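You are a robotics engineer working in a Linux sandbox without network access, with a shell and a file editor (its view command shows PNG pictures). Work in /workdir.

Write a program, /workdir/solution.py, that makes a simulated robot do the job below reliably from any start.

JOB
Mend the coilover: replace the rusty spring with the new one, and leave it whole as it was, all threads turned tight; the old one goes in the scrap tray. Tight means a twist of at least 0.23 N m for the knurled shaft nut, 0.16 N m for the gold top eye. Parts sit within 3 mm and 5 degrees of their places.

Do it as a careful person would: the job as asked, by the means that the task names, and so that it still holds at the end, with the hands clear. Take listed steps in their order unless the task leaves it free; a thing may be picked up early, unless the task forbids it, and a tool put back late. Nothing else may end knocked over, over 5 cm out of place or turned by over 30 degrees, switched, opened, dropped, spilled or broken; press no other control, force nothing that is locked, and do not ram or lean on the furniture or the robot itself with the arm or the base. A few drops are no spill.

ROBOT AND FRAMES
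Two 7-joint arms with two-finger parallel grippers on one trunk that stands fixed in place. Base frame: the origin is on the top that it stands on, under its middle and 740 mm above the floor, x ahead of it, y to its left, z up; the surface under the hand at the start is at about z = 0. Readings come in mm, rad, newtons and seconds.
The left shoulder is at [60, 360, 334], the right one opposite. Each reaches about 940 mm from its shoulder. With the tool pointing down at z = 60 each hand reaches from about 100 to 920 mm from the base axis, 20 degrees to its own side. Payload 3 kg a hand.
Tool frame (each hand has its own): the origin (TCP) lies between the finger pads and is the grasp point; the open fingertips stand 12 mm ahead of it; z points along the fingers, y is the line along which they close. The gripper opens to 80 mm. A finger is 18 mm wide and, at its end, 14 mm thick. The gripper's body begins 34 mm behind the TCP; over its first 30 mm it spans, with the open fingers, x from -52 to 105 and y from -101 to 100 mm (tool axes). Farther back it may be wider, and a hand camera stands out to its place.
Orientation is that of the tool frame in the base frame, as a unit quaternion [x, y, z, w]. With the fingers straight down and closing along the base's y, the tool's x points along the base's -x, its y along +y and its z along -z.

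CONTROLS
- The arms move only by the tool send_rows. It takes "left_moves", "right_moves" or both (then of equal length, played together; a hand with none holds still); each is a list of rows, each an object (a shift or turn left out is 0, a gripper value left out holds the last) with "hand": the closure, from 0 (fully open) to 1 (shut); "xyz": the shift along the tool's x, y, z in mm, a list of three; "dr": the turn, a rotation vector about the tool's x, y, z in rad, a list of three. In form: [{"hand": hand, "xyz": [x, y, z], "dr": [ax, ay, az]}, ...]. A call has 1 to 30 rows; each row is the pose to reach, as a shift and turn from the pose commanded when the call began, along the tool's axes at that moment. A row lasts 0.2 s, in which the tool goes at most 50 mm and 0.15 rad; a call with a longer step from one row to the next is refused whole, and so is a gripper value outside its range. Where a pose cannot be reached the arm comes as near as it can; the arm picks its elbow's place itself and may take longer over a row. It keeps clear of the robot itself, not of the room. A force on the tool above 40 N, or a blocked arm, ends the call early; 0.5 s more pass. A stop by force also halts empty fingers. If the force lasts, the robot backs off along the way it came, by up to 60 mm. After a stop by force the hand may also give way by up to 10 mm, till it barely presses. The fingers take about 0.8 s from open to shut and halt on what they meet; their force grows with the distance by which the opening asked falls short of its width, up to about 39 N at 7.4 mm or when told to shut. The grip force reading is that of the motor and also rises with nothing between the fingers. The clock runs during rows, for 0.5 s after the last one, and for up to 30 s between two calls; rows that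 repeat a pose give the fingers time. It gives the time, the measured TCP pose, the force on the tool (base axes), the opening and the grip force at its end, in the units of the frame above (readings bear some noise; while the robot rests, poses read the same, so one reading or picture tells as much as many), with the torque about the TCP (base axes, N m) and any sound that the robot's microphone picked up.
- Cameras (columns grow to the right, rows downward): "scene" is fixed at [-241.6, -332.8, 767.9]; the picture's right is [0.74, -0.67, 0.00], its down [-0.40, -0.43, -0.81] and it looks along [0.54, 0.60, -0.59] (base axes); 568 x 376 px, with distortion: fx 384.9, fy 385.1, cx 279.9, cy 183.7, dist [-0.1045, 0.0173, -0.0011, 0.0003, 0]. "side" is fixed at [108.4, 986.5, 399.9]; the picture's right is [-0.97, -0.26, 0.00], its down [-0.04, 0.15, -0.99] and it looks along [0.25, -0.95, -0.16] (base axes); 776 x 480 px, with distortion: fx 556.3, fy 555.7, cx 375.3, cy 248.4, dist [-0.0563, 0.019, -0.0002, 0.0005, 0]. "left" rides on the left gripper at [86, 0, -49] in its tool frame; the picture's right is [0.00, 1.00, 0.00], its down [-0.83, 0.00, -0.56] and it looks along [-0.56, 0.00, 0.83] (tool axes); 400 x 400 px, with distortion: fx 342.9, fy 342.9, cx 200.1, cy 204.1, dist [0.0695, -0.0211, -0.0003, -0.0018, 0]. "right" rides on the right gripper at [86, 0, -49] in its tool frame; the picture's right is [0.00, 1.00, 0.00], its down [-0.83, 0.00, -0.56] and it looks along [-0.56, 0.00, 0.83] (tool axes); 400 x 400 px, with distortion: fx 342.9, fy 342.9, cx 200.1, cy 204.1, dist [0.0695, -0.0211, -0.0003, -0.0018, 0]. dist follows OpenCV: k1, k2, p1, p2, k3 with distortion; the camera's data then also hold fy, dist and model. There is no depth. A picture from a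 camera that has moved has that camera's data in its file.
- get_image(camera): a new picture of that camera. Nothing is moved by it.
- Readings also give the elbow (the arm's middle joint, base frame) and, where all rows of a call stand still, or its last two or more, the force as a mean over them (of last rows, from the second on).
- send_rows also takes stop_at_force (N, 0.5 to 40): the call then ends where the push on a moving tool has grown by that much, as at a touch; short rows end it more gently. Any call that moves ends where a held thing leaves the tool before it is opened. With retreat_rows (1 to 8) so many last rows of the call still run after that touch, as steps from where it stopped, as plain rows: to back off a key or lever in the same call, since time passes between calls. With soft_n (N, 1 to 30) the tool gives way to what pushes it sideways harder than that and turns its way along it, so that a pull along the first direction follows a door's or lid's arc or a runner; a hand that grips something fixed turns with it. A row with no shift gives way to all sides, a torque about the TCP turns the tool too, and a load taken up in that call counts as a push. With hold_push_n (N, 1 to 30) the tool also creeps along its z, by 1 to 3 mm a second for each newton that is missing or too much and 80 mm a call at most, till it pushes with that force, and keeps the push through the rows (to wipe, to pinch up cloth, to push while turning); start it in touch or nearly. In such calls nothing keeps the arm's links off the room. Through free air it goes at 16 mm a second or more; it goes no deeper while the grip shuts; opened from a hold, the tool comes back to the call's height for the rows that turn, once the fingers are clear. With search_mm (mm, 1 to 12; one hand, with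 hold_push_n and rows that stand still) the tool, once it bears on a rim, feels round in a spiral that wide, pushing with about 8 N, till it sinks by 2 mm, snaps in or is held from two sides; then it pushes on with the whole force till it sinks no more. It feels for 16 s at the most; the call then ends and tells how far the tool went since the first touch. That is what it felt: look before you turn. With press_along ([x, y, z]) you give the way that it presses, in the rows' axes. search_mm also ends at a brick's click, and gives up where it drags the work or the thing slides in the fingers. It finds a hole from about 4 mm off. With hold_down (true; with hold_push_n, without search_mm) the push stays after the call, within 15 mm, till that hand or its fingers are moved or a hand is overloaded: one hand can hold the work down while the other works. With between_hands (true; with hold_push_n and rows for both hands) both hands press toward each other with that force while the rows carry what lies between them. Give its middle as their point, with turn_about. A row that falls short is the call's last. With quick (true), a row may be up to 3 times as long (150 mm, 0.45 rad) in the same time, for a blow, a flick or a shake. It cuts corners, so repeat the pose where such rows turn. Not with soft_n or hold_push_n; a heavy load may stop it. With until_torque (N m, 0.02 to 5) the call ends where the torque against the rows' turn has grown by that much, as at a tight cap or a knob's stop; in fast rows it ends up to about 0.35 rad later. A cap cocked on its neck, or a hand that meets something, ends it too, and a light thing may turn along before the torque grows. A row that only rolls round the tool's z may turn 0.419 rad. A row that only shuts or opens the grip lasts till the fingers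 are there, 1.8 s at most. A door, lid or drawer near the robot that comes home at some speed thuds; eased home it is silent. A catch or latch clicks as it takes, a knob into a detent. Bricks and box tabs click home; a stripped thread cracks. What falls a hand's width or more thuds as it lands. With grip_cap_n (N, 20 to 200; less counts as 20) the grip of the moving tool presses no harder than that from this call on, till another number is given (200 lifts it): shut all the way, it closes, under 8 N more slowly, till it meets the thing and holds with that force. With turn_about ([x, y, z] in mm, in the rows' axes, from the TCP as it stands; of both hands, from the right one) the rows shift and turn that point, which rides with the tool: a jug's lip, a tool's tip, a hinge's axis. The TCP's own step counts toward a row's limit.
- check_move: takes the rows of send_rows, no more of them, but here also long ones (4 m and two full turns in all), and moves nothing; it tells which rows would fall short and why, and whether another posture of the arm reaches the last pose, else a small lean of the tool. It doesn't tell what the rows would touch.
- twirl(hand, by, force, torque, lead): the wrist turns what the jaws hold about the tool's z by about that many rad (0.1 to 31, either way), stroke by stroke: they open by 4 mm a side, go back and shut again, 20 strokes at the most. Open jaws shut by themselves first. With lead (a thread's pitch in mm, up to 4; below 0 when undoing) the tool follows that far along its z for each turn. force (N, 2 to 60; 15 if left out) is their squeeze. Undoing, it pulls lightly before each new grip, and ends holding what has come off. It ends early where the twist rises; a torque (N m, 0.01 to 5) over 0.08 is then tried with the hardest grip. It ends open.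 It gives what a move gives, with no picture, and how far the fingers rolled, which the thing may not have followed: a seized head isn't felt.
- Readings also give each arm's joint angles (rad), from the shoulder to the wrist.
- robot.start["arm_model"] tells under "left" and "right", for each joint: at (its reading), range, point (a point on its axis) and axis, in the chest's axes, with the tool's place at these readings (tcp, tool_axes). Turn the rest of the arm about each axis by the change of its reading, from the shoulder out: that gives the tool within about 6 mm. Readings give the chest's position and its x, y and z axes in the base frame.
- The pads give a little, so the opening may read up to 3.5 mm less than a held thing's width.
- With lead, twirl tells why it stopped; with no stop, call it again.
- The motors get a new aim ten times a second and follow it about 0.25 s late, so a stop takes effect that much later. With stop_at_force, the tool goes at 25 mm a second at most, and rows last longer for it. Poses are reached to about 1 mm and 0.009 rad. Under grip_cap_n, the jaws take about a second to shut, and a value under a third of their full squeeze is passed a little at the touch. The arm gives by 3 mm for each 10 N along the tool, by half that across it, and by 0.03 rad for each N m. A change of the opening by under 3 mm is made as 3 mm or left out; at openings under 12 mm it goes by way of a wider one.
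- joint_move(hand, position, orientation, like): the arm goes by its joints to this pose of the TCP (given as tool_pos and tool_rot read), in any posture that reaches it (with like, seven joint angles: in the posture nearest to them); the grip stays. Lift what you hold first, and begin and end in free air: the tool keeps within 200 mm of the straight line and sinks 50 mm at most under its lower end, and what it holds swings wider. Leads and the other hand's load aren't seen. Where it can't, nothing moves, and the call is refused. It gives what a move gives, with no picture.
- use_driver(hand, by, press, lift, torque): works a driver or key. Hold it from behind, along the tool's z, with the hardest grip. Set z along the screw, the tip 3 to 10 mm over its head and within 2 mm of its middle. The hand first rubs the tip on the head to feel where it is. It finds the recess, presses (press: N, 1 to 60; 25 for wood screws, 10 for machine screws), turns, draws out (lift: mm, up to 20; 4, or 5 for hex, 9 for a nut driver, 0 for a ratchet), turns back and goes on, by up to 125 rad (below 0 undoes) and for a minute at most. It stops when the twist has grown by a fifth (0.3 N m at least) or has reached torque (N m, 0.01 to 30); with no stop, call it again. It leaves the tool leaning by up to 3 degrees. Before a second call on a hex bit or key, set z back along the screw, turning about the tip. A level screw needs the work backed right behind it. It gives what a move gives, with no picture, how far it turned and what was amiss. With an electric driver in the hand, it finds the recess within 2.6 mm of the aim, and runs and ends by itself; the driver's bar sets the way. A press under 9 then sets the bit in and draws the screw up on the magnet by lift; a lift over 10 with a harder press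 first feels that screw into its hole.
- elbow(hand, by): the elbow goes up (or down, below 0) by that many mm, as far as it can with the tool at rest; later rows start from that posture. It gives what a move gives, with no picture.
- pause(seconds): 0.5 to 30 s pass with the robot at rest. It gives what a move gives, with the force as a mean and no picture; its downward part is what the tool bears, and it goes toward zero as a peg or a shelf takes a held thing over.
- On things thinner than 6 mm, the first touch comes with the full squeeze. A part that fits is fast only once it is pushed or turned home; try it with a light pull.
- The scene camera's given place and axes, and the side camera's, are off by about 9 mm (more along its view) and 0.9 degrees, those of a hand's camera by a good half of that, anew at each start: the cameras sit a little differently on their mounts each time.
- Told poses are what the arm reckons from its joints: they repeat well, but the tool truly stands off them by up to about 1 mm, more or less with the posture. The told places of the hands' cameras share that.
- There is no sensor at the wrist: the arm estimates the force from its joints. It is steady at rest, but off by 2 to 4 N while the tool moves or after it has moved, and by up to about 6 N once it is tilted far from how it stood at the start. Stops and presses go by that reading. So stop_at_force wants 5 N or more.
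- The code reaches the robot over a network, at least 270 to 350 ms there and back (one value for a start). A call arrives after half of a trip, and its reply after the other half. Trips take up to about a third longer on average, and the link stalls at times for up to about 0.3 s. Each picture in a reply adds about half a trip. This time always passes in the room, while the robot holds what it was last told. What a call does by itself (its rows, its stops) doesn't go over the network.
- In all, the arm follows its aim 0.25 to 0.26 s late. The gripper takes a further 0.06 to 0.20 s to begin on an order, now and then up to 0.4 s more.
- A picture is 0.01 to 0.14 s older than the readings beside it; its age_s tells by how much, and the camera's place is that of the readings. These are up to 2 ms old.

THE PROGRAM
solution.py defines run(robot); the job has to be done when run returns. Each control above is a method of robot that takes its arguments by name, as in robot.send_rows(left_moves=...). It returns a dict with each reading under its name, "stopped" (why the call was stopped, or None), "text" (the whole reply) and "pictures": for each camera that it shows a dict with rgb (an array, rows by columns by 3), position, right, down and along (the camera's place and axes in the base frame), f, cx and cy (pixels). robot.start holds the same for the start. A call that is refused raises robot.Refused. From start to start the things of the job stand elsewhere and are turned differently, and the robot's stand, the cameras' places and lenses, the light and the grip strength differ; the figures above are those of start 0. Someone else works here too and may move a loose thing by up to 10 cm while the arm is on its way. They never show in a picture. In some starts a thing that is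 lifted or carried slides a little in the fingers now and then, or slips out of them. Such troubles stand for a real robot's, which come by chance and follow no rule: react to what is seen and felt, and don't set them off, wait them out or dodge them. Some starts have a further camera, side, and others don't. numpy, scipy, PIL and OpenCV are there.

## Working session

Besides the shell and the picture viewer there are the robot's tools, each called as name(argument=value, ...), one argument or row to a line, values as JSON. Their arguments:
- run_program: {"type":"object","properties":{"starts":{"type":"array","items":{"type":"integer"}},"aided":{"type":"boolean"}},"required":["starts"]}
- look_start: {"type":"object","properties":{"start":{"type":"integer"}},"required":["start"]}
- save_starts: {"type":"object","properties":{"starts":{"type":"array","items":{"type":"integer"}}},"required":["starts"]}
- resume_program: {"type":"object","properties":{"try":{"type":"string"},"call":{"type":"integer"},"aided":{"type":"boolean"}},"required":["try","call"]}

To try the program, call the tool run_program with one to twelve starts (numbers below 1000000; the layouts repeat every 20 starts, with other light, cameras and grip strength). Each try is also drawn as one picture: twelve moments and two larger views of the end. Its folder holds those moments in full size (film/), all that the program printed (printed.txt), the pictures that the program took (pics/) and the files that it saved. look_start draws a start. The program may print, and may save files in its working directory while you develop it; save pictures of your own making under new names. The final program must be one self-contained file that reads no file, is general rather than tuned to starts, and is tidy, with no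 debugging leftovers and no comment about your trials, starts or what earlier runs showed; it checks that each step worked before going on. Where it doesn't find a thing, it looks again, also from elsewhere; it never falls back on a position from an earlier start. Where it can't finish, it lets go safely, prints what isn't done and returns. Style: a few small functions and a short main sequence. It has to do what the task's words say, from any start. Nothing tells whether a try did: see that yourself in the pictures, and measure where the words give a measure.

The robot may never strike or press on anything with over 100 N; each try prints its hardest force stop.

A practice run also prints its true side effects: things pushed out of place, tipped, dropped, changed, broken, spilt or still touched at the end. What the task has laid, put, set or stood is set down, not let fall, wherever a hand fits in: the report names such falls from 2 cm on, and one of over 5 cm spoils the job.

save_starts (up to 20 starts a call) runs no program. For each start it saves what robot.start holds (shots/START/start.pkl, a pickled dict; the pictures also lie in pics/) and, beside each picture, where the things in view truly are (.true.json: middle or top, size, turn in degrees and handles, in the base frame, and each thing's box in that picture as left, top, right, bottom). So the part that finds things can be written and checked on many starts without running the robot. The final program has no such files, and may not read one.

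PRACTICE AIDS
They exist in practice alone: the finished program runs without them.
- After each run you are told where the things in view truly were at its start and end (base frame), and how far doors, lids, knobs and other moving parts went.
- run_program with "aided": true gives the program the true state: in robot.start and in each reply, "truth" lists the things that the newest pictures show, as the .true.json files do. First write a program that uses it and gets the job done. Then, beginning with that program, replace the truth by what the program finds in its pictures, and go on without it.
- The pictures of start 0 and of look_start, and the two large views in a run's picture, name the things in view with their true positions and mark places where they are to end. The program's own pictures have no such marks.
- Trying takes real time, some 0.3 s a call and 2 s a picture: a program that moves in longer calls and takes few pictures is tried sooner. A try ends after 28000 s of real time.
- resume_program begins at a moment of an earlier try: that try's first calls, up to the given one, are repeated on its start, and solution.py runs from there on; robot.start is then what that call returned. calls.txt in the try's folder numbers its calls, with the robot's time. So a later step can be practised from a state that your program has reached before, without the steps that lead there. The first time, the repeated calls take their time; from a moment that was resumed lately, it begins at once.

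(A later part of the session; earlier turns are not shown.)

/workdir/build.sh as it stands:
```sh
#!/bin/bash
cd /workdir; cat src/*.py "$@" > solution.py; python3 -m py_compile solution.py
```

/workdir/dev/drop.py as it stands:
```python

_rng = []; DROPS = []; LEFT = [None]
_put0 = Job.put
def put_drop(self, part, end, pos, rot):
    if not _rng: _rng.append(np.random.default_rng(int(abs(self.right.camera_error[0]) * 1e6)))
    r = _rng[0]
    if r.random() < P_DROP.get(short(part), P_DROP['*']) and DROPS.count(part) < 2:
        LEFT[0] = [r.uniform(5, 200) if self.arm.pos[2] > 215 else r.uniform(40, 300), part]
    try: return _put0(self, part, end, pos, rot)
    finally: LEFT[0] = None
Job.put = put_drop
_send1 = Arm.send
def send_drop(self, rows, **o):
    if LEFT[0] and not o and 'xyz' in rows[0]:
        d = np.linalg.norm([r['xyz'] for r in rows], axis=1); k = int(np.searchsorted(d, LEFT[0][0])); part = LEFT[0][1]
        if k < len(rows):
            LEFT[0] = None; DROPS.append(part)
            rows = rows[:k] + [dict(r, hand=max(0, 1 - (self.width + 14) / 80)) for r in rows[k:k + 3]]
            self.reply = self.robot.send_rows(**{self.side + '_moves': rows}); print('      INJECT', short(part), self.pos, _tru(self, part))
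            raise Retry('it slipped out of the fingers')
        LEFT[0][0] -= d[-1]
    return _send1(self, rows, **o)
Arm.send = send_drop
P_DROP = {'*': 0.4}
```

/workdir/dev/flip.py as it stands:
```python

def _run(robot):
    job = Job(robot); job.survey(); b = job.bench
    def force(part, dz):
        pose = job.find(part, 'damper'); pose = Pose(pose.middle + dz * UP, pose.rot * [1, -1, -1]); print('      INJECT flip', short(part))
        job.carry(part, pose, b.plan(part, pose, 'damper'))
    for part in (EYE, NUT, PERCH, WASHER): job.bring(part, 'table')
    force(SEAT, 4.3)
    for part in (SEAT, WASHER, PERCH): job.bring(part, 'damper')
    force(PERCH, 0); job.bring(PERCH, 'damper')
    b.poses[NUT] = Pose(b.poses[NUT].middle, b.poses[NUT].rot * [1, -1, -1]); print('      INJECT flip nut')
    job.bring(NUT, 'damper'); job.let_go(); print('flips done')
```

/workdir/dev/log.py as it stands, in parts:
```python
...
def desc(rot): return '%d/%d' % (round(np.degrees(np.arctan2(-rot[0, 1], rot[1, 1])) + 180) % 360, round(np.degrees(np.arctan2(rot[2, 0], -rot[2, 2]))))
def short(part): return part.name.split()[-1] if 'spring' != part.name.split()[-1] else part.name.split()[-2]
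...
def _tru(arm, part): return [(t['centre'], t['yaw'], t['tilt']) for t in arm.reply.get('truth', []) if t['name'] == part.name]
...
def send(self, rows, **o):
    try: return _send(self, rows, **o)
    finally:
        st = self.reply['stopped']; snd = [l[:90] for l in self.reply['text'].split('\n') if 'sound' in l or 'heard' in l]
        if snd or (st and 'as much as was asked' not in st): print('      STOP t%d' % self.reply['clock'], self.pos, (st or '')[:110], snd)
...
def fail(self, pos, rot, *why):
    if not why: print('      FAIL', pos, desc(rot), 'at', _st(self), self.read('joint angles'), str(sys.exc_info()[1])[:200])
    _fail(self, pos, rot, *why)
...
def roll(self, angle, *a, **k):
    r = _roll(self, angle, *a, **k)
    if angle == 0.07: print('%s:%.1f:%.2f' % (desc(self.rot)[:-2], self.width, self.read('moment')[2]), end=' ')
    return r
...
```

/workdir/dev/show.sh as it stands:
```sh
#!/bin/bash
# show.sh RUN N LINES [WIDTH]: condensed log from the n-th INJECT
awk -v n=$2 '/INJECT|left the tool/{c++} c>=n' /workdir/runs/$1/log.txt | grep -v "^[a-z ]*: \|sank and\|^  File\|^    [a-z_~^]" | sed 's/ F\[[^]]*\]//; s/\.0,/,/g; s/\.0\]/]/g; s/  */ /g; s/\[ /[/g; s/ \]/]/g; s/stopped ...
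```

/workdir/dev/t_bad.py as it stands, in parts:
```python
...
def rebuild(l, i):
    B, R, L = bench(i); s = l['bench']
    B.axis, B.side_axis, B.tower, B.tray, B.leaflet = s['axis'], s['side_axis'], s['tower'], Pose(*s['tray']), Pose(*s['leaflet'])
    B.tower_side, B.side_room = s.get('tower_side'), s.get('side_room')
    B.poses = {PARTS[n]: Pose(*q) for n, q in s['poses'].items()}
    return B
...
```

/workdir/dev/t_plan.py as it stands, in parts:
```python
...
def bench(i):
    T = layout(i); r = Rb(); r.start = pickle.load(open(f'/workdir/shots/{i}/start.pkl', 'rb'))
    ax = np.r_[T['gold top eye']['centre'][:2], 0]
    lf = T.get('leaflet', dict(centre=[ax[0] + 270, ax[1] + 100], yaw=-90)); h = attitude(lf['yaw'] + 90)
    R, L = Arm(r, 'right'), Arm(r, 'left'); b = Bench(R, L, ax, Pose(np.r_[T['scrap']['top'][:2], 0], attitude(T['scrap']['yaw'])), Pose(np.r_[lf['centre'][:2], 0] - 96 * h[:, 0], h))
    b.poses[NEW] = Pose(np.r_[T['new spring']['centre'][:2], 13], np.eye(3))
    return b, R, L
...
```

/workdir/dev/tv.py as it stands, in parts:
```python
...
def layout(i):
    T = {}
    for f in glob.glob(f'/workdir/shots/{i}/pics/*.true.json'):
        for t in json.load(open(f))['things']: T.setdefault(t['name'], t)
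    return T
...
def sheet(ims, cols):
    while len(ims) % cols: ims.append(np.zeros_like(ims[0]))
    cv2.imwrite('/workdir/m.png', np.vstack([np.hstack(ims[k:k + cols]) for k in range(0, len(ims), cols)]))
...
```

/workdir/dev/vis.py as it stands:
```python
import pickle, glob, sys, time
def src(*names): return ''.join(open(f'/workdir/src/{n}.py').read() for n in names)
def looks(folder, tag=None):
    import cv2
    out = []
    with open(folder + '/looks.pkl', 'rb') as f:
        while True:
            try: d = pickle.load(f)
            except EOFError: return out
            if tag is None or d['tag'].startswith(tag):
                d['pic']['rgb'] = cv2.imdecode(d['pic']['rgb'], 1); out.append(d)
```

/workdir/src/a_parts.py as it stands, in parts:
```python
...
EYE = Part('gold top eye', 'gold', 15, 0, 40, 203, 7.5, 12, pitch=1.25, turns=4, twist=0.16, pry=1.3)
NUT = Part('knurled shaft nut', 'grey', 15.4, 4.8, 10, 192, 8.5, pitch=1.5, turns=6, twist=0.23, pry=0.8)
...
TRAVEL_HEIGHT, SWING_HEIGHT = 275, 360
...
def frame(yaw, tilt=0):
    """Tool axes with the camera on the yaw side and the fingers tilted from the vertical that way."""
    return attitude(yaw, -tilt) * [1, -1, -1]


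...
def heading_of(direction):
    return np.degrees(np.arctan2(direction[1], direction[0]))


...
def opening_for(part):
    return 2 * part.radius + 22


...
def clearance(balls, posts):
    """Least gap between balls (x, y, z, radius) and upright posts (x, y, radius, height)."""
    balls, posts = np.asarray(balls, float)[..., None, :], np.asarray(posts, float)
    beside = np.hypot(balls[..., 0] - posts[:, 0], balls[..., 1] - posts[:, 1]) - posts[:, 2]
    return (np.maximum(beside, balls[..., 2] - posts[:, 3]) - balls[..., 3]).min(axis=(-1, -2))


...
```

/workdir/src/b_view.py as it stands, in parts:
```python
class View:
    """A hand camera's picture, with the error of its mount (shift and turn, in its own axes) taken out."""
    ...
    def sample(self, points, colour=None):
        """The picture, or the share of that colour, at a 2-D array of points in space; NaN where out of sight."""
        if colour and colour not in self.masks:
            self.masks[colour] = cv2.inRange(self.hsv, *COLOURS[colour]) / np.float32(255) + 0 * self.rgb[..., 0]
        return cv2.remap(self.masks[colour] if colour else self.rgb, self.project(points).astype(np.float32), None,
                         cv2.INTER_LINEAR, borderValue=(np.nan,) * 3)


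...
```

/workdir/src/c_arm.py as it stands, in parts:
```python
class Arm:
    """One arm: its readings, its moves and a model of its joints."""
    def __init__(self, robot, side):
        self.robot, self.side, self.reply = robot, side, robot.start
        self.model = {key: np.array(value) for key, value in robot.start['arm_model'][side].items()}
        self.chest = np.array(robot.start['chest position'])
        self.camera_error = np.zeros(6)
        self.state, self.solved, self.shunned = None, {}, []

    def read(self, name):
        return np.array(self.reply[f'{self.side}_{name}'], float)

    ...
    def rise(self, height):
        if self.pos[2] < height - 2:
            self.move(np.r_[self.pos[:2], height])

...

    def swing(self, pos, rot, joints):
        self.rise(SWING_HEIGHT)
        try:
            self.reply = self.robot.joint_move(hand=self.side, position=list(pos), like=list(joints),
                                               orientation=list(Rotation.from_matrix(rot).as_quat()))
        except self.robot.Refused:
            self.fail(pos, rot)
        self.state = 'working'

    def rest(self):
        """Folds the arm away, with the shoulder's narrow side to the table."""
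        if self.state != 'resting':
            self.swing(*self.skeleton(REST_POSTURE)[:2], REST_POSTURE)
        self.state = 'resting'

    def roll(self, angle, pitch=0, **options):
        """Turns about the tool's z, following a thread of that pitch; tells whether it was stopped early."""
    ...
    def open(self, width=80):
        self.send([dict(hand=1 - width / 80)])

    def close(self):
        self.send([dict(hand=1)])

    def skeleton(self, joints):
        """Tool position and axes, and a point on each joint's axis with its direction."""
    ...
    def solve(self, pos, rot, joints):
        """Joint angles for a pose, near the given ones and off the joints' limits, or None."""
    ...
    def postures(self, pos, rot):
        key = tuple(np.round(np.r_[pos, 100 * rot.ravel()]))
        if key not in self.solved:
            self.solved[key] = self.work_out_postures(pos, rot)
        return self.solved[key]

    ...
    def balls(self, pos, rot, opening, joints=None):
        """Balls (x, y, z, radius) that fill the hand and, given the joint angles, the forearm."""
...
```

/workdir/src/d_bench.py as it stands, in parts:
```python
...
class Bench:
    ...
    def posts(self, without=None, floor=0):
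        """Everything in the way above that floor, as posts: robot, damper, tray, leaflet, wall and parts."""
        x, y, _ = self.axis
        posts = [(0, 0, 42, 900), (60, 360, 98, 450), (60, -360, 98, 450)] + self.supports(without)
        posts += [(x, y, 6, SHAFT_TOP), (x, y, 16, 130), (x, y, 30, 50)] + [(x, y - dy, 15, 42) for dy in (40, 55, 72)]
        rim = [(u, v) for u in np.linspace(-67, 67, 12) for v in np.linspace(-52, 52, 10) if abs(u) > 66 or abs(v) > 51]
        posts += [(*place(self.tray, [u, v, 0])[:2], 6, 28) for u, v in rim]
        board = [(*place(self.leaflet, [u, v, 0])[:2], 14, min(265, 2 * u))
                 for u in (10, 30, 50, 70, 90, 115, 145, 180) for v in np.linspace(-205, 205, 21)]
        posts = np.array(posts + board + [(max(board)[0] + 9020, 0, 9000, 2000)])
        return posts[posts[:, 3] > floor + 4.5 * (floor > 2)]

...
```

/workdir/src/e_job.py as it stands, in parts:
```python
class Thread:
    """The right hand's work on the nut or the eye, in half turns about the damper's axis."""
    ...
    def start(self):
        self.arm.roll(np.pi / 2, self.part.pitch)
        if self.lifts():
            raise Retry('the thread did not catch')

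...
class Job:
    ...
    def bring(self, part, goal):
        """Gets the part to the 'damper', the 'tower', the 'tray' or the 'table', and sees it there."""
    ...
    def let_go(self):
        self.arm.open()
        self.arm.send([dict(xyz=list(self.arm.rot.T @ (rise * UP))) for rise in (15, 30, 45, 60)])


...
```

```bash
cd /workdir; cat > dev/sub.py <<'E'
def sub(f, a, b, n=1):
    s = open(f).read(); assert s.count(a) >= 1, (f, a); open(f, 'w').write(s.replace(a, b) if n == 0 else s.replace(a, b, n))
def between(f, a, b, new):
    s = open(f).read(); i = s.index(a); j = s.index(b, i) if b else len(s); open(f, 'w').write(s[:i] + new + s[j:])
A, B, C, D, J = ('/workdir/src/%s.py' % n for n in ('a_parts', 'b_view', 'c_arm', 'd_bench', 'e_job'))
E
python3 - <<'E'
exec(open('dev/sub.py').read())
between(C, "    def swing(self", "    def rest(self", '''    def swing(self, pos, rot, joints):
        """Goes by the joints, if need be by way of the posture that the arm began in."""
        self.rise(SWING_HEIGHT)
        if not (self.joint_move(pos, rot, joints) or (self.joint_move(*self.home) and self.joint_move(pos, rot, joints))):
            self.fail(pos, rot)
        self.state = 'working'

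    def joint_move(self, pos, rot, joints):
        try:
            self.reply = self.robot.joint_move(hand=self.side, position=list(pos), like=list(joints),
                                               orientation=list(Rotation.from_matrix(rot).as_quat()))
        except self.robot.Refused:
            return False
        return True

''')
sub(C, "        self.camera_error = np.zeros(6)\n", "        self.home, self.camera_error = (self.pos, self.rot, self.read('joint angles')), np.zeros(6)\n")
E
cat >> dev/log.py <<'E'
_jm = Arm.joint_move
def jm(self, pos, rot, joints):
    ok = _jm(self, pos, rot, joints)
    if not ok or self.reply['stopped']: print('      JOINT', ok, pos, desc(rot), 'from', desc(self.rot), (self.reply['stopped'] or '')[:80])
    return ok
Arm.joint_move = jm
E
python3 - <<'E'
s = open('/workdir/dev/flip.py').read()
s = s.replace("job.bring(NUT, 'damper'); job.let_go()", "job.bring(NUT, 'damper'); job.bring(EYE, 'damper'); job.bring(EYE, 'table'); job.bring(NUT, 'table'); job.let_go()")
s += '''
_undo = Thread.undo
def undo(self):
    out = []
    for k in range(16):
        self.arm.roll(-0.035); out.append('%.2f' % self.arm.read('moment')[2])
    print('   BREAK', short(self.part), ' '.join(out), _tru(self.arm, self.part)); self.arm.roll(0.56 - 0.3); self.arm.send([dict(dr=[0, 0, 0])])
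    self.arm.open(opening_for(self.part) - 8); self.arm.roll(0.3); self.arm.close()
    _undo(self)
Thread.undo = undo
'''
open('/workdir/dev/flip.py', 'w').write(s)
E
./build.sh dev/log.py dev/flip.py; python3 - <<'E'
import pickle
for i in range(20):
    s=pickle.load(open(f'/workdir/shots/{i}/start.pkl','rb')); print([round(x) for x in s['right_tool_pos']],[round(x) for x in s['left_tool_pos']],end=' ')
E
```

```text
[543, -34, 454] [468, 422, 476] [554, -202, 467] [490, 288, 501] [473, -276, 514] [572, 162, 525] [483, 45, 432] [367, 428, 479] [477, -86, 500] [563, 332, 418] [476, -95, 524] [463, 338, 512] [409, 33, 492] [393, 550, 431] [476, 95, 443] [355, 407, 464] [408, -34, 487] [525, 392, 518] [643, -216, 478] [613, 292, 519] [409, -33, 512] [497, 483, 465] [663, -107, 434] [468, 371, 435] [621, -246, 418] [548, 242, 522] [510, -240, 507] [562, 243, 522] [561, -223, 424] [484, 181, 505] [590, -117, 435] [596, 344, 511] [470, -122, 442] [405, 321, 477] [621, -196, 504] [442, 300, 520] [629, -260, 499] [487, 221, 508] [566, -181, 498] [506, 346, 438] 
```

run_program(
  starts=[208,216,219],
  aided=true,
)

```text
start 208: the program ran to its end; ended at 641 s after 349 calls; force stops 0; side effects: co seat is still touched; picture: runs/038_start208/film.png
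truly, at the start (base frame, mm): new spring middle [283.0, 224.0, 13.0], turned 17.0 degrees; red spring coupler middle [318.0, 120.0, 80.0], turned -90.0 degrees; yellow main spring middle [318.0, 120.0, 124.0], turned -90.0 degrees; white spring seat middle [318.0, 120.0, 166.0], turned -90.0 degrees; bronze thrust washer middle [318.0, 120.0, 176.0], turned -90.0 degrees; black top perch middle [318.0, 120.0, 186.0], turned -90.0 degrees; knurled shaft nut middle [318.0, 120.0, 197.0], turned -90.0 degrees; gold top eye middle [318.0, 120.0, 223.0], turned -90.0 degrees; rusty spring middle [318.0, 120.0, 63.0], turned -90.0 degrees; scrap top [514.0, -128.0, 4.0], turned -92.0 degrees; leaflet middle [507.0, 319.0, 133.0], turned -98.0 degrees
truly, at the end (base frame, mm): new spring middle [283.0, 224.0, 13.0], turned 17.0 degrees; red spring coupler middle [318.0, 120.0, 80.0], turned -89.0 degrees; yellow main spring middle [318.0, 120.0, 124.0], turned -88.0 degrees; white spring seat middle [318.0, 120.0, 166.0], turned -87.0 degrees; bronze thrust washer middle [301.0, -39.0, 4.0], turned -86.0 degrees; black top perch middle [400.0, 1.0, 6.0], turned -21.0 degrees; knurled shaft nut middle [218.0, 41.0, 5.0], turned -141.0 degrees; gold top eye middle [200.0, 220.0, 20.0], turned -45.0 degrees; rusty spring middle [318.0, 120.0, 63.0], turned -89.0 degrees; scrap top [514.0, -128.0, 4.0], turned -92.0 degrees; leaflet middle [507.0, 319.0, 133.0], turned -98.0 degrees; scrap tray middle [514.0, -128.0, 14.0], turned -92.0 degrees
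CRASH lution.py", line 1122, in fail
    _fail(self, pos, rot, *why)
    ~~~~~^^^^^^^^^^^^^^^^^^^^^^
  File "solution.py", line 445, in fail
    raise Retry(why)
<run_path>.Retry: the arm did not get there

cpu 28 slips 0 BAD 0 FAIL 1 <run_path>.Retry: the arm did not get there

start 216: the program ran to its end; ended at 1042 s after 507 calls; force stops 0; side effects: co perch is still touched; picture: runs/038_start216/film.png
truly, at the start (base frame, mm): new spring middle [69.0, 170.0, 13.0], turned 131.0 degrees; red spring coupler middle [218.0, 70.0, 80.0], turned -90.0 degrees; yellow main spring middle [218.0, 70.0, 124.0], turned -90.0 degrees; white spring seat middle [218.0, 70.0, 166.0], turned -90.0 degrees; bronze thrust washer middle [218.0, 70.0, 176.0], turned -90.0 degrees; black top perch middle [218.0, 70.0, 186.0], turned -90.0 degrees; knurled shaft nut middle [218.0, 70.0, 197.0], turned -90.0 degrees; gold top eye middle [218.0, 70.0, 223.0], turned -90.0 degrees; rusty spring middle [218.0, 70.0, 63.0], turned -90.0 degrees; scrap top [261.0, -142.0, 4.0], turned -67.0 degrees; leaflet middle [504.0, 257.0, 133.0], turned -96.0 degrees
truly, at the end (base frame, mm): new spring middle [69.0, 170.0, 13.0], turned 131.0 degrees; red spring coupler middle [218.0, 70.0, 80.0], turned -89.0 degrees; yellow main spring middle [218.0, 70.0, 124.0], turned -89.0 degrees; white spring seat middle [218.0, 70.0, 166.0], turned -123.0 degrees; bronze thrust washer middle [218.0, 70.0, 176.0], turned -88.0 degrees; black top perch middle [396.0, -113.0, 282.0], turned 33.0 degrees; knurled shaft nut middle [321.0, 20.0, 5.0], turned 3.0 degrees; gold top eye middle [359.0, 300.0, 20.0], turned 180.0 degrees; rusty spring middle [218.0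, 70.0, 63.0], turned -90.0 degrees; scrap top [261.0, -142.0, 4.0], turned -67.0 degrees; scrap tray middle [261.0, -142.0, 14.0], turned -67.0 degrees; leaflet middle [504.0, 257.0, 133.0], turned -96.0 degrees
CRASH lution.py", line 1122, in fail
    _fail(self, pos, rot, *why)
    ~~~~~^^^^^^^^^^^^^^^^^^^^^^
  File "solution.py", line 445, in fail
    raise Retry(why)
<run_path>.Retry: the arm did not get there

cpu 43 slips 0 BAD 0 FAIL 2 <run_path>.Retry: the arm did not get there

start 219: the program ran to its end; ended at 2306 s after 1158 calls; force stops 0; side effects: none; picture: runs/038_start219/film.png
truly, at the start (base frame, mm): new spring middle [260.0, 193.0, 13.0], turned -89.0 degrees; red spring coupler middle [268.0, 70.0, 80.0], turned -90.0 degrees; yellow main spring middle [268.0, 70.0, 124.0], turned -90.0 degrees; white spring seat middle [268.0, 70.0, 166.0], turned -90.0 degrees; bronze thrust washer middle [268.0, 70.0, 176.0], turned -90.0 degrees; black top perch middle [268.0, 70.0, 186.0], turned -90.0 degrees; knurled shaft nut middle [268.0, 70.0, 197.0], turned -90.0 degrees; gold top eye middle [268.0, 70.0, 223.0], turned -90.0 degrees; rusty spring middle [268.0, 70.0, 63.0], turned -90.0 degrees; scrap top [213.0, -181.0, 4.0], turned -69.0 degrees; leaflet middle [527.0, 361.0, 133.0], turned -102.0 degrees
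truly, at the end (base frame, mm): new spring middle [260.0, 193.0, 13.0], turned -89.0 degrees; red spring coupler middle [268.0, 70.0, 80.0], turned -88.0 degrees; yellow main spring middle [268.0, 70.0, 124.0], turned -88.0 degrees; white spring seat middle [268.0, 70.0, 166.0], turned 147.0 degrees; bronze thrust washer middle [268.0, 70.0, 176.0], turned -88.0 degrees; black top perch middle [268.0, 70.0, 186.0], turned -18.0 degrees; knurled shaft nut middle [361.0, -19.0, 5.0], turned -13.0 degrees; gold top eye middle [160.0, 60.0, 20.0], turned -165.0 degrees; rusty spring middle [268.0, 70.0, 63.0], turned -89.0 degrees; scrap top [213.0, -181.0, 4.0], turned -69.0 degrees; scrap tray middle [213.0, -181.0, 14.0], turned -69.0 degrees; leaflet middle [527.0, 361.0, 133.0], turned -102.0 degrees
cpu 74 slips 0 BAD 0 FAIL 0 flips done
```

```bash
cd /workdir; grep -h "JOINT\|FAIL" runs/038_start2{08,16,19}/log.txt | sed 's/  */ /g' | cut -c1-200; grep -h BREAK runs/038_start219/log.txt | cut -c1-160; dev/show.sh 038_start219 3 24 125
```

```text
 JOINT False [ 375.4 -164.6 360. ] 45/60 from 265/-62 
 JOINT False [ 375.4 -164.6 360. ] 45/60 from 180/0 
 FAIL [ 375.4 -164.6 360. ] 45/60 at t630 r180/0 [ 584.2 -130.3 473.9] w52.6 F[ 0.7 0.4 -0.3] [ 0.4 0. 0. 1.7 -0. 1.4 0.4] None
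 JOINT True [ 406.6 -118.2 360. ] 195/60 from 196/59 stopped (right hand): the arm was blocked; the commanded pose is now the measure
 FAIL [ 406.6 -118.2 51. ] 195/60 at t1039 r196/60 [ 402.8 -110.1 255.9] w50.5 F[-0.3 -0.7 -3.6] [ 0.7 0.4 -0.2 1.8 0.3 2. 0.2] None
 FAIL [ 403.5 -109.8 360. ] 196/59 at t1042 r196/60 [ 402.5 -110.8 277. ] w50.5 F[ 0.1 0.1 -4.2] [ 0.7 0.3 -0.2 1.8 0.3 2. 0.2] the arm did not get there
   BREAK eye -0.25 -0.25 -0.22 -0.15 -0.14 -0.09 -0.12 -0.06 -0.07 -0.06 0.03 0.11 0.11 0.02 0.18 0.09 [([268.0, 70.0, 223.0], -59.0, 0)]
   BREAK nut -0.24 -0.32 -0.25 -0.25 -0.29 -0.32 -0.28 -0.23 -0.12 -0.11 -0.11 -0.05 -0.01 0.03 0.09 0.08 [([268.0, 70.0, 197.0], -59.0, 0)]
   BREAK eye -0.10 -0.08 -0.13 -0.16 -0.07 -0.11 -0.07 -0.01 0.02 0.12 0.12 0.14 0.13 0.17 0.20 0.12 [([268.0, 70.0, 223.0], -58.0, 0)]
   BREAK nut -0.21 -0.17 -0.16 -0.25 -0.23 -0.18 -0.15 -0.14 -0.13 -0.16 -0.04 -0.05 -0.05 0.08 0.07 0.15 [([268.0, 70.0, 197.0], -60.0, 0)]
 INJECT flip nut
look nut t1205 r165/0 0.50 [359.4 -19.7 5.] tilt 0 err [-0.6 -0.7 0.] tt 0 
 plan nut damper r330/0 > [268.1 69.7 192.] 270/0
 pick t1224 r330/0 [359.8 -20.1 13.8] w30.2 [([359, -19, 5], -11, 0)]
 put t1241 r270/0 [268.2 69.5 215.] w30.2 [([268, 70, 206], -74, 0)]
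look nut t1254 r0/0 0.80 [268.7 68.6 205.2] tilt 0 err [0.7 -1.4 -0.8] tt 0 
 plan nut damper r265/-70 > [360 -20 0] 210/52
 pick t1271 r265/-70 [268.1 69.1 237.9] w29.8 [([268, 69, 230], -73, 0)]
 put t1284 r210/52 [364.6 -17.2 14.7] w29.8 [([359, -21, 19], -7, 122)]
look nut t1303 r165/0 0.50 [374.3 -12.7 5.] tilt 0 err None None 
look nut t1322 r165/0 0.49 [373.9 -12. 5.] tilt 0 err None None 
 plan nut damper r315/0 > [268.1 69.7 192.] 270/0
 pick t1339 r315/0 [374.5 -10.8 13.4] w30.0 [([375, -11, 5], 14, 180)]
 put t1354 r270/0 [267.5 70.1 212.4] w30.0 [([268, 70, 204], -31, 180)]
 start RAISED the thread did not catch t1357 r180/0 [267.2 70.5 217.5] w30.0 M 0.05 [([267, 71, 209], -121, 180)] axis [268.1
 put t1368 r315/0 [375. -11.2 13.1] w30.0 [([375, -11, 5], 14, 180)]
look nut t1388 r180/0 0.61 [297.4 -32.8 5.] tilt 0 err [2.4 -0.8 0.] tt 180 
look nut t1407 r300/0 0.72 [295.2 -33.1 5.] tilt 0 err [0.2 -1.1 0.] tt 180 
 plan nut damper r270/0 > [268.1 69.7 192.] 270/0
 pick t1428 r270/0 [295.7 -33.6 13.5] w29.2 [([296, -32, 5], 15, 180)]
 put t1440 r270/0 [267.7 68.5 212.5] w29.2 [([268, 70, 204], 16, 180)]
 start RAISED the thread did not catch t1443 r180/0 [267.4 68.4 217.3] w29.2 M 0.25 [([269, 69, 209], -74, 179)] axis [268.1 
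 put t1453 r270/0 [295.1 -32.1 13.3] w29.2 [([296, -30, 5], 16, 180)]
look nut t1475 r300/0 0.73 [296.2 -32.4 5.] tilt 0 err [0.2 -2.4 0.] tt 180 
```

```bash
cd /workdir; cat > dev/t_self.py <<'E'
from t_plan import *
np.set_printoptions(precision=2)
b, R, L = bench(16); print(R.model['range'].T)
def gap(q):
    p, r, P, _ = R.skeleton(np.array(q)); B = R.balls(p, r, 80)[:-2]; S = np.linspace(P[5], P[3], 30)
    return (np.linalg.norm(B[:, None, :3] - S, axis=2).min(1) - B[:, 3]).min()
print(gap([0.7, 0.4, -0.2, 1.8, 0.3, 2.0, 0.2]))
for j6 in (1.4, 1.6, 1.8, 2.0, 2.2): print(j6, [int(gap([0.7, 0.4, -0.2, 1.8, 0.3, j6, j7])) for j7 in (-3, -1.5, -.7, 0.2)])
b, R, L = bench(8); q = R.postures(np.array([375.4, -164.6, 23]), frame(45, 60)); print(q); print(R.skeleton(q[0])[2].round())
E
cd dev; python3 t_self.py; cd ..; grep -h "JOINT\|FAIL" runs/03[4-6]*/log.txt runs/027*/log.txt | sed 's/  */ /g; s/ F\[[^]]*\]//' | cut -c1-170 | head -20; grep -n "joint_move" runs/038_start216/calls.txt | tail -3
```

```text
[[-2.86 -1.73 -2.86  0.1  -2.86 -0.58 -3.65]
 [ 2.86  1.73  2.86  3.04  2.86  3.12  2.08]]
104.01936655363
1.4 [118, 107, 118, 127]
1.6 [118, 105, 118, 125]
1.8 [118, 98, 118, 117]
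2.0 [115, 86, 111, 104]
2.2 [105, 70, 100, 85]
(array([ 0.94, -0.8 , -0.21,  2.81,  2.31, -0.11,  0.7 ]), array([ 0.22,  0.41,  0.15,  2.84,  2.77,  1.11, -0.11]))
[[  60. -360.  334.]
 [  60. -360.  334.]
 [ -74. -543.  554.]
 [ -27. -508.  612.]
 [ 232. -228.  522.]
 [ 232. -228.  522.]
 [ 314. -226.  410.]]
 FAIL [367.8 120.5 247. ] 270/0 at t889 r270/0 [374.7 117.5 241.3] w76.0 [ 0.9 0.2 0.1 2.1 -0. 0.9 -0.6] None
 FAIL [491.5 436.1 85.8] 355/50 at t571 l354/50 [491.6 437. 221. ] w52.6 [ 1.2 -0.4 -1.5 3. -0.1 -0.6 -3.6] None
 FAIL [343.2 218.1 97.2] 190/35 at t911 r190/35 [345.1 219.2 194.8] w53.0 [0.9 0.7 0.1 1.4 0.4 1.5 0.7] None
 FAIL [260. 300. 360.] 225/20 at t1082 r0/20 [337.8 333.8 360.8] w52.2 [ 1.3 0.6 -0.1 1.2 -0.3 1.3 -1.8] it found no way there; nothing moved
 FAIL [304.5 100.7 183.2] 30/60 at t3955 l31/61 [303.7 100.5 205.8] w52.2 [ 1. -0.1 0.2 2.7 -1.1 1.2 -0.6] None
 FAIL [368.4 119.8 233.5] 270/0 at t1234 r270/0 [369.5 119.4 242.9] w29.1 [ 2.9 -1. -1.6 2. -1. 1.3 0.1] None
 FAIL [220.3 -81.4 97.5] 101/0 at t1188 r240/20 [229.6 -63.2 182.2] w53.2 [ 0.6 -0.2 0.4 2.6 0.1 1. -0.1]
 FAIL [220.3 -81.1 97.5] 282/0 at t1201 r240/20 [229.8 -63.8 181.8] w52.1 [ 1. -0.2 0.1 2.7 0. 1. -0. ]
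 FAIL [220.2 306.8 90. ] 225/50 at t706 l207/-2 [436.3 755.5 496.2] w73.1 [ 0.8 -0.4 -1.3 1.7 -0.4 1.5 -0. ]
409:409 802.5 s joint_move
497:497 1019.4 s joint_move
504:504 1038.1 s joint_move
```

View /workdir/runs/038_start216/film.png

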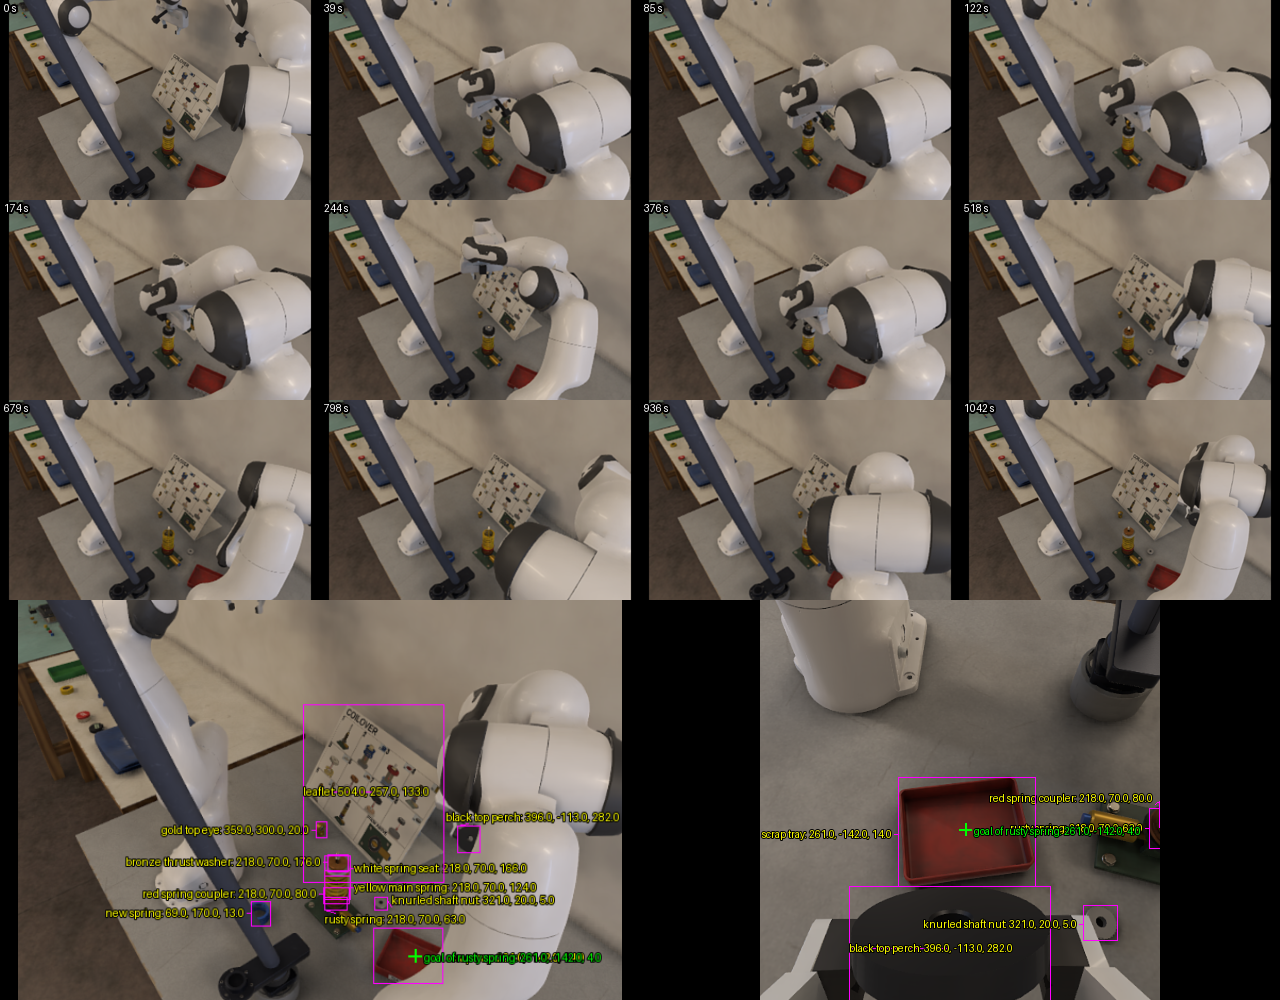

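```bash
cd /workdir; cat > dev/t_self.py <<'E'
from t_bad import *
np.set_printoptions(precision=2)
Ls = looks('../runs/038_start216'); B = rebuild(Ls[-1], 16); R = B.right
print('wall', B.posts()[-1][0] - 9000, B.leaflet.middle, heading_of(B.leaflet.rot[:, 0]))
for z in (360, 256, 23):
    q = R.solve(np.array([406.6, -118.2, z]), frame(195, 60), np.array([0.7, 0.4, -0.2, 1.8, 0.3, 2.0, 0.2])); print(z, q, R.skeleton(q)[2][3:].round().tolist())
q = R.postures(np.array([406.6, -118.2, 28]), frame(195, 60)); print(q, R.skeleton(q[1])[2][3:].round().tolist(), clearance(R.balls(np.array([406.6, -118.2, 28]), frame(195, 60), 74, q[1]), B.posts()[-1:]))
E
cd dev; python3 t_self.py; ls ../runs/038_start216/film | tail -4; python3 -c "
import glob,json
for i in (0,16,8):
    print([ (f.split('/')[-1]) for f in glob.glob(f'/workdir/shots/{i}/pics/*.png')])"
```

```text
wall 650.0795245889458 [426.72 266.61   0.  ] -6.9099345923395425
360 [ 0.68  0.27 -0.22  1.72  0.26  2.19  0.21] [[198.0, -271.0, 617.0], [543.0, -100.0, 538.0], [543.0, -100.0, 538.0], [490.0, -96.0, 410.0]]
256 [ 0.69  0.38 -0.21  1.84  0.25  1.97  0.15] [[219.0, -252.0, 598.0], [541.0, -95.0, 435.0], [541.0, -95.0, 435.0], [490.0, -96.0, 306.0]]
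23 [ 0.67  0.82 -0.17  1.8   0.31  1.59  0.04] [[293.0, -194.0, 491.0], [538.0, -87.0, 203.0], [538.0, -87.0, 203.0], [490.0, -96.0, 73.0]]
(array([ 0.66,  0.27, -0.19,  1.72,  0.26,  2.19,  0.21]), array([ 0.65,  0.8 , -0.15,  1.81,  0.3 ,  1.59,  0.05])) [[294.0, -198.0, 495.0], [538.0, -88.0, 208.0], [538.0, -88.0, 208.0], [490.0, -96.0, 78.0]] 32.856091969521
08_679s.png
09_798s.png
10_936s.png
11_1042s.png
['000_scene.png', '000_left.png', '000_right.png', '000_side.png']
['000_scene.png', '000_left.png', '000_right.png', '000_side.png']
['000_scene.png', '000_left.png', '000_right.png', '000_side.png']
```

```bash
cd /workdir; tail -22 runs/038_start216/log.txt | grep -v "File\|~~\|^    [a-z_]" | cut -c1-190 | head -8; cat > dev/t_wall.py <<'E'
from tv import *
ims = []
for i in (16, 8, 0, 19):
    r = pickle.load(open(f'/workdir/shots/{i}/start.pkl', 'rb')); v = View(r['pictures']['side' if 'side' in r['pictures'] else 'scene'], np.zeros(6)); v = View(r['pictures']['scene'], np.zeros(6))
    v.rgb = v.picture['rgb'].astype(np.float32); T = layout(i)
    P = np.stack(np.meshgrid(np.arange(400, 900, 2.), np.arange(600, -300, -2.), [0]), -1)[:, :, 0]
    im = np.nan_to_num(v.sample(P))[..., ::-1]; im = np.clip(im * 115 / np.median(v.picture['rgb']), 0, 255).astype(np.uint8).copy()
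    for k in range(400, 900, 100): cv2.line(im, ((k - 400) // 2, 0), ((k - 400) // 2, 700), (255, 0, 0), 1)
    ims.append(im); print(i, T.get('leaflet', {}).get('centre'))
sheet(ims, 4)
E
cd dev; python3 t_wall.py
```

```text
             ~^^^^^^^^^^^^^^^
<run_path>.Retry: the arm did not get there
16 [504.0, 257.0, 133.0]
8 [507.0, 319.0, 133.0]
0 None
19 [527.0, 361.0, 133.0]
```

View /workdir/m.png

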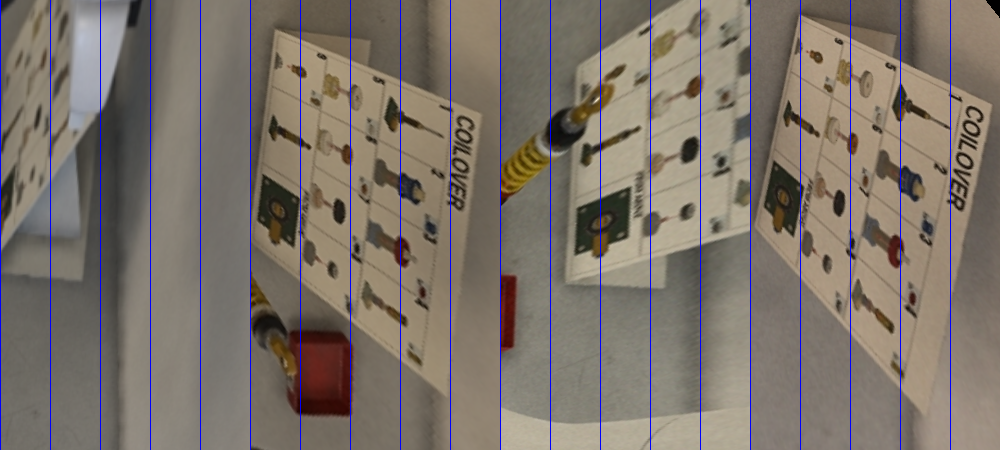

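```bash
cd /workdir; sed -i 's/(max(board)\[0\] + 9020, 0, 9000, 2000)/(max(board)[0] + 8985, 0, 9000, 2000)/' src/d_bench.py; cd dev; python3 t_plan.py | awk '{print $1,$2,$3,$4,$5,$6,$7,$8,$NF}' | tr '\n' ';'; cd ..; ./build.sh dev/log.py dev/drop.py
```

```text
0 [318. 170.] tower [460 -20] 120/72 330/0 2.2s;1 [268. 70.] tower [ 440 -160] 105/72 9.0s;2 [368. -30.] tower [220 100] 90/72 285/0 11.2s;3 [268. 170.] tower [ 420 -160] 90/72 6.7s;4 [368. 70.] tower [220 100] 90/72 270/0 0.7s;5 [368. 120.] tower [220 120] 90/72 255/0 0.4s;6 [318. 170.] tower [180 160] 90/72 345/0 0.8s;7 [368. 220.] tower [220 220] 90/72 270/0 0.7s;8 [318. 120.] tower [180 120] 90/72 315/0 0.3s;9 [318. 70.] tower [ 500 -220] 105/72 9.8s;10 [268. 120.] tower [420 40] 90/72 270/0 5.4s;11 [368. 120.] tower [220 120] 90/72 270/0 0.6s;12 [318. 20.] tower [480 -20] 90/72 165/0 2.0s;13 [368. 20.] tower [200 60] 105/72 225/0 1.9s;14 [268. 20.] tower [ 540 -380] 60/72 36.1s;15 [318. 70.] tower [ 540 -180] 105/72 7.7s;16 [218. 70.] tower [400 -20] 120/72 270/0 13.7s;17 [368. 70.] tower [220 100] 90/72 270/0 0.4s;18 [368. 70.] tower [220 100] 90/72 270/0 0.7s;19 [268. 70.] tower [420 60] 90/72 195/0 1.1s;
```

run_program(
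  starts=[202,206,208,211,213,214],
  aided=true,
)

```text
start 202: the program ran to its end; ended at 819 s after 408 calls; force stops 0; side effects: none; picture: runs/039_start202/film.png
truly, at the start (base frame, mm): new spring middle [406.0, 276.0, 13.0], turned 46.0 degrees; red spring coupler middle [368.0, -30.0, 80.0], turned -90.0 degrees; yellow main spring middle [368.0, -30.0, 124.0], turned -90.0 degrees; white spring seat middle [368.0, -30.0, 166.0], turned -90.0 degrees; bronze thrust washer middle [368.0, -30.0, 176.0], turned -90.0 degrees; black top perch middle [368.0, -30.0, 186.0], turned -90.0 degrees; knurled shaft nut middle [368.0, -30.0, 197.0], turned -90.0 degrees; gold top eye middle [368.0, -30.0, 223.0], turned -90.0 degrees; rusty spring middle [368.0, -30.0, 63.0], turned -90.0 degrees; scrap top [388.0, -234.0, 4.0], turned -95.0 degrees; leaflet middle [624.0, 108.0, 133.0], turned -85.0 degrees; scrap tray middle [388.0, -234.0, 14.0], turned -95.0 degrees
truly, at the end (base frame, mm): 
cpu 43 slips 0 BAD 0 FAIL 0 Not done: the bronze thrust washer cannot be found.

start 206: the program ran to its end; ended at 1713 s after 809 calls; force stops 0; side effects: none; picture: runs/039_start206/film.png
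truly, at the start (base frame, mm): new spring middle [293.0, 332.0, 13.0], turned -109.0 degrees; red spring coupler middle [318.0, 170.0, 80.0], turned -90.0 degrees; yellow main spring middle [318.0, 170.0, 124.0], turned -90.0 degrees; white spring seat middle [318.0, 170.0, 166.0], turned -90.0 degrees; bronze thrust washer middle [318.0, 170.0, 176.0], turned -90.0 degrees; black top perch middle [318.0, 170.0, 186.0], turned -90.0 degrees; knurled shaft nut middle [318.0, 170.0, 197.0], turned -90.0 degrees; gold top eye middle [318.0, 170.0, 223.0], turned -90.0 degrees; rusty spring middle [318.0, 170.0, 63.0], turned -90.0 degrees; scrap top [271.0, -97.0, 4.0], turned -82.0 degrees; leaflet middle [570.0, 284.0, 133.0], turned -95.0 degrees
truly, at the end (base frame, mm): new spring middle [402.0, -65.0, 25.0], turned 13.0 degrees; red spring coupler middle [181.0, 164.0, 84.0], turned -89.0 degrees; yellow main spring middle [181.0, 163.0, 40.0], turned -92.0 degrees; white spring seat middle [456.0, -102.0, 6.0], turned -71.0 degrees; bronze thrust washer middle [179.0, 22.0, 4.0], turned -157.0 degrees; black top perch middle [402.0, 40.0, 6.0], turned -15.0 degrees; knurled shaft nut middle [224.0, 95.0, 5.0], turned -155.0 degrees; gold top eye middle [218.0, 261.0, 20.0], turned -14.0 degrees; rusty spring middle [275.0, -96.0, 17.0], turned -135.0 degrees; scrap top [272.0, -99.0, 4.0], turned -81.0 degrees; scrap tray middle [272.0, -99.0, 14.0], turned -81.0 degrees; leaflet middle [570.0, 284.0, 133.0], turned -95.0 degrees
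cpu 88 slips 2 BAD 2 FAIL 2 Not done: the new spring did not get to the damper.

start 208: the program ran to its end; ended at 1757 s after 860 calls; force stops 0; side effects: none; picture: runs/039_start208/film.png
truly, at the start (base frame, mm): new spring middle [283.0, 224.0, 13.0], turned 17.0 degrees; red spring coupler middle [318.0, 120.0, 80.0], turned -90.0 degrees; yellow main spring middle [318.0, 120.0, 124.0], turned -90.0 degrees; white spring seat middle [318.0, 120.0, 166.0], turned -90.0 degrees; bronze thrust washer middle [318.0, 120.0, 176.0], turned -90.0 degrees; black top perch middle [318.0, 120.0, 186.0], turned -90.0 degrees; knurled shaft nut middle [318.0, 120.0, 197.0], turned -90.0 degrees; gold top eye middle [318.0, 120.0, 223.0], turned -90.0 degrees; rusty spring middle [318.0, 120.0, 63.0], turned -90.0 degrees; scrap top [514.0, -128.0, 4.0], turned -92.0 degrees; leaflet middle [507.0, 319.0, 133.0], turned -98.0 degrees
truly, at the end (base frame, mm): new spring middle [318.0, 120.0, 63.0], turned 1.0 degrees; red spring coupler middle [233.0, 120.0, 8.0], turned -91.0 degrees; yellow main spring middle [178.0, 122.0, 40.0], turned -89.0 degrees; white spring seat middle [241.0, -58.0, 6.0], turned 69.0 degrees; bronze thrust washer middle [411.0, 19.0, 4.0], turned 171.0 degrees; black top perch middle [212.0, 242.0, 6.0], turned -63.0 degrees; knurled shaft nut middle [199.0, -28.0, 5.0], turned -40.0 degrees; gold top eye middle [319.0, -11.0, 20.0], turned -43.0 degrees; rusty spring middle [513.0, -131.0, 17.0], turned -150.0 degrees; scrap top [514.0, -128.0, 4.0], turned -92.0 degrees; leaflet middle [507.0, 319.0, 133.0], turned -98.0 degrees; scrap tray middle [514.0, -128.0, 14.0], turned -92.0 degrees
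cpu 103 slips 0 BAD 3 FAIL 1 Not done: the red spring coupler did not get to the damper.

start 211: the program ran to its end; ended at 3262 s after 2052 calls; force stops 0; side effects: co perch was dropped, not set down; co rusty was dropped, not set down; co washer was dropped, not set down; picture: runs/039_start211/film.png
truly, at the start (base frame, mm): new spring middle [282.0, 338.0, 13.0], turned -160.0 degrees; red spring coupler middle [368.0, 120.0, 80.0], turned -90.0 degrees; yellow main spring middle [368.0, 120.0, 124.0], turned -90.0 degrees; white spring seat middle [368.0, 120.0, 166.0], turned -90.0 degrees; bronze thrust washer middle [368.0, 120.0, 176.0], turned -90.0 degrees; black top perch middle [368.0, 120.0, 186.0], turned -90.0 degrees; knurled shaft nut middle [368.0, 120.0, 197.0], turned -90.0 degrees; gold top eye middle [368.0, 120.0, 223.0], turned -90.0 degrees; rusty spring middle [368.0, 120.0, 63.0], turned -90.0 degrees; scrap top [363.0, -121.0, 4.0], turned -114.0 degrees; leaflet middle [554.0, 213.0, 133.0], turned -81.0 degrees
truly, at the end (base frame, mm): new spring middle [367.0, 120.0, 63.0], turned 160.0 degrees; red spring coupler middle [368.0, 120.0, 80.0], turned -90.0 degrees; yellow main spring middle [368.0, 120.0, 124.0], turned -90.0 degrees; white spring seat middle [368.0, 120.0, 166.0], turned 83.0 degrees; bronze thrust washer middle [368.0, 119.0, 176.0], turned 119.0 degrees; black top perch middle [368.0, 120.0, 186.0], turned -78.0 degrees; knurled shaft nut middle [368.0, 120.0, 197.0], turned -97.0 degrees; gold top eye middle [185.0, 287.0, 14.0], turned -102.0 degrees; rusty spring middle [368.0, -118.0, 17.0], turned -60.0 degrees; scrap top [363.0, -121.0, 4.0], turned -114.0 degrees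; leaflet middle [554.0, 213.0, 133.0], turned -81.0 degrees
CRASH w7hp6-python3-3.13.15/lib/python3.13/json/encoder.py", line 319, in _iterencode_list
    yield buf + _floatstr(value)
                ~~~~~~~~~^^^^^^^
RecursionError: maximum recursion depth exceeded

cpu 106 slips 3 BAD 3 FAIL 5 RecursionError: maximum recursion depth exceeded

start 213: the program ran to its end; ended at 848 s after 426 calls; force stops 0; side effects: none; picture: runs/039_start213/film.png
truly, at the start (base frame, mm): new spring middle [343.0, 136.0, 13.0], turned -154.0 degrees; red spring coupler middle [368.0, 20.0, 80.0], turned -90.0 degrees; yellow main spring middle [368.0, 20.0, 124.0], turned -90.0 degrees; white spring seat middle [368.0, 20.0, 166.0], turned -90.0 degrees; bronze thrust washer middle [368.0, 20.0, 176.0], turned -90.0 degrees; black top perch middle [368.0, 20.0, 186.0], turned -90.0 degrees; knurled shaft nut middle [368.0, 20.0, 197.0], turned -90.0 degrees; gold top eye middle [368.0, 20.0, 223.0], turned -90.0 degrees; rusty spring middle [368.0, 20.0, 63.0], turned -90.0 degrees; scrap top [393.0, -186.0, 4.0], turned -90.0 degrees; leaflet middle [581.0, 182.0, 133.0], turned -88.0 degrees; scrap tray middle [393.0, -186.0, 14.0], turned -90.0 degrees
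truly, at the end (base frame, mm): new spring middle [343.0, 136.0, 13.0], turned -154.0 degrees; red spring coupler middle [368.0, 20.0, 80.0], turned -90.0 degrees; yellow main spring middle [368.0, 20.0, 124.0], turned -90.0 degrees; white spring seat middle [368.0, 20.0, 166.0], turned -90.0 degrees; bronze thrust washer middle [-41.0, 247.0, 4.0], turned -123.0 degrees; black top perch middle [281.0, -98.0, 6.0], turned -15.0 degrees; knurled shaft nut middle [263.0, -20.0, 5.0], turned -164.0 degrees; gold top eye middle [260.0, 139.0, 20.0], turned -136.0 degrees; rusty spring middle [368.0, 20.0, 63.0], turned -90.0 degrees; scrap top [393.0, -186.0, 4.0], turned -90.0 degrees; leaflet middle [581.0, 182.0, 133.0], turned -88.0 degrees; scrap tray middle [393.0, -186.0, 14.0], turned -90.0 degrees
cpu 37 slips 0 BAD 9 FAIL 0 Not done: the bronze thrust washer cannot be found.

start 214: the program ran to its end; ended at 73 s after 38 calls; force stops 0; side effects: none; picture: runs/039_start214/film.png
truly, at the start (base frame, mm): new spring middle [195.0, 153.0, 13.0], turned 146.0 degrees; red spring coupler middle [268.0, 20.0, 80.0], turned -90.0 degrees; yellow main spring middle [268.0, 20.0, 124.0], turned -90.0 degrees; white spring seat middle [268.0, 20.0, 166.0], turned -90.0 degrees; bronze thrust washer middle [268.0, 20.0, 176.0], turned -90.0 degrees; black top perch middle [268.0, 20.0, 186.0], turned -90.0 degrees; knurled shaft nut middle [268.0, 20.0, 197.0], turned -90.0 degrees; gold top eye middle [268.0, 20.0, 223.0], turned -90.0 degrees; rusty spring middle [268.0, 20.0, 63.0], turned -90.0 degrees; scrap top [443.0, -282.0, 4.0], turned -106.0 degrees; leaflet middle [492.0, 84.0, 133.0], turned -78.0 degrees
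truly, at the end (base frame, mm): new spring middle [195.0, 153.0, 13.0], turned 146.0 degrees; red spring coupler middle [268.0, 20.0, 80.0], turned -90.0 degrees; yellow main spring middle [268.0, 20.0, 124.0], turned -90.0 degrees; white spring seat middle [268.0, 20.0, 166.0], turned -90.0 degrees; bronze thrust washer middle [268.0, 20.0, 176.0], turned -90.0 degrees; black top perch middle [268.0, 20.0, 186.0], turned -90.0 degrees; knurled shaft nut middle [268.0, 20.0, 197.0], turned -90.0 degrees; gold top eye middle [268.0, 20.0, 223.0], turned -90.0 degrees; rusty spring middle [268.0, 20.0, 63.0], turned -90.0 degrees; scrap top [443.0, -282.0, 4.0], turned -106.0 degrees
cpu 16 slips 0 BAD 0 FAIL 0 Not done: there is no room to stand the main spring.
```

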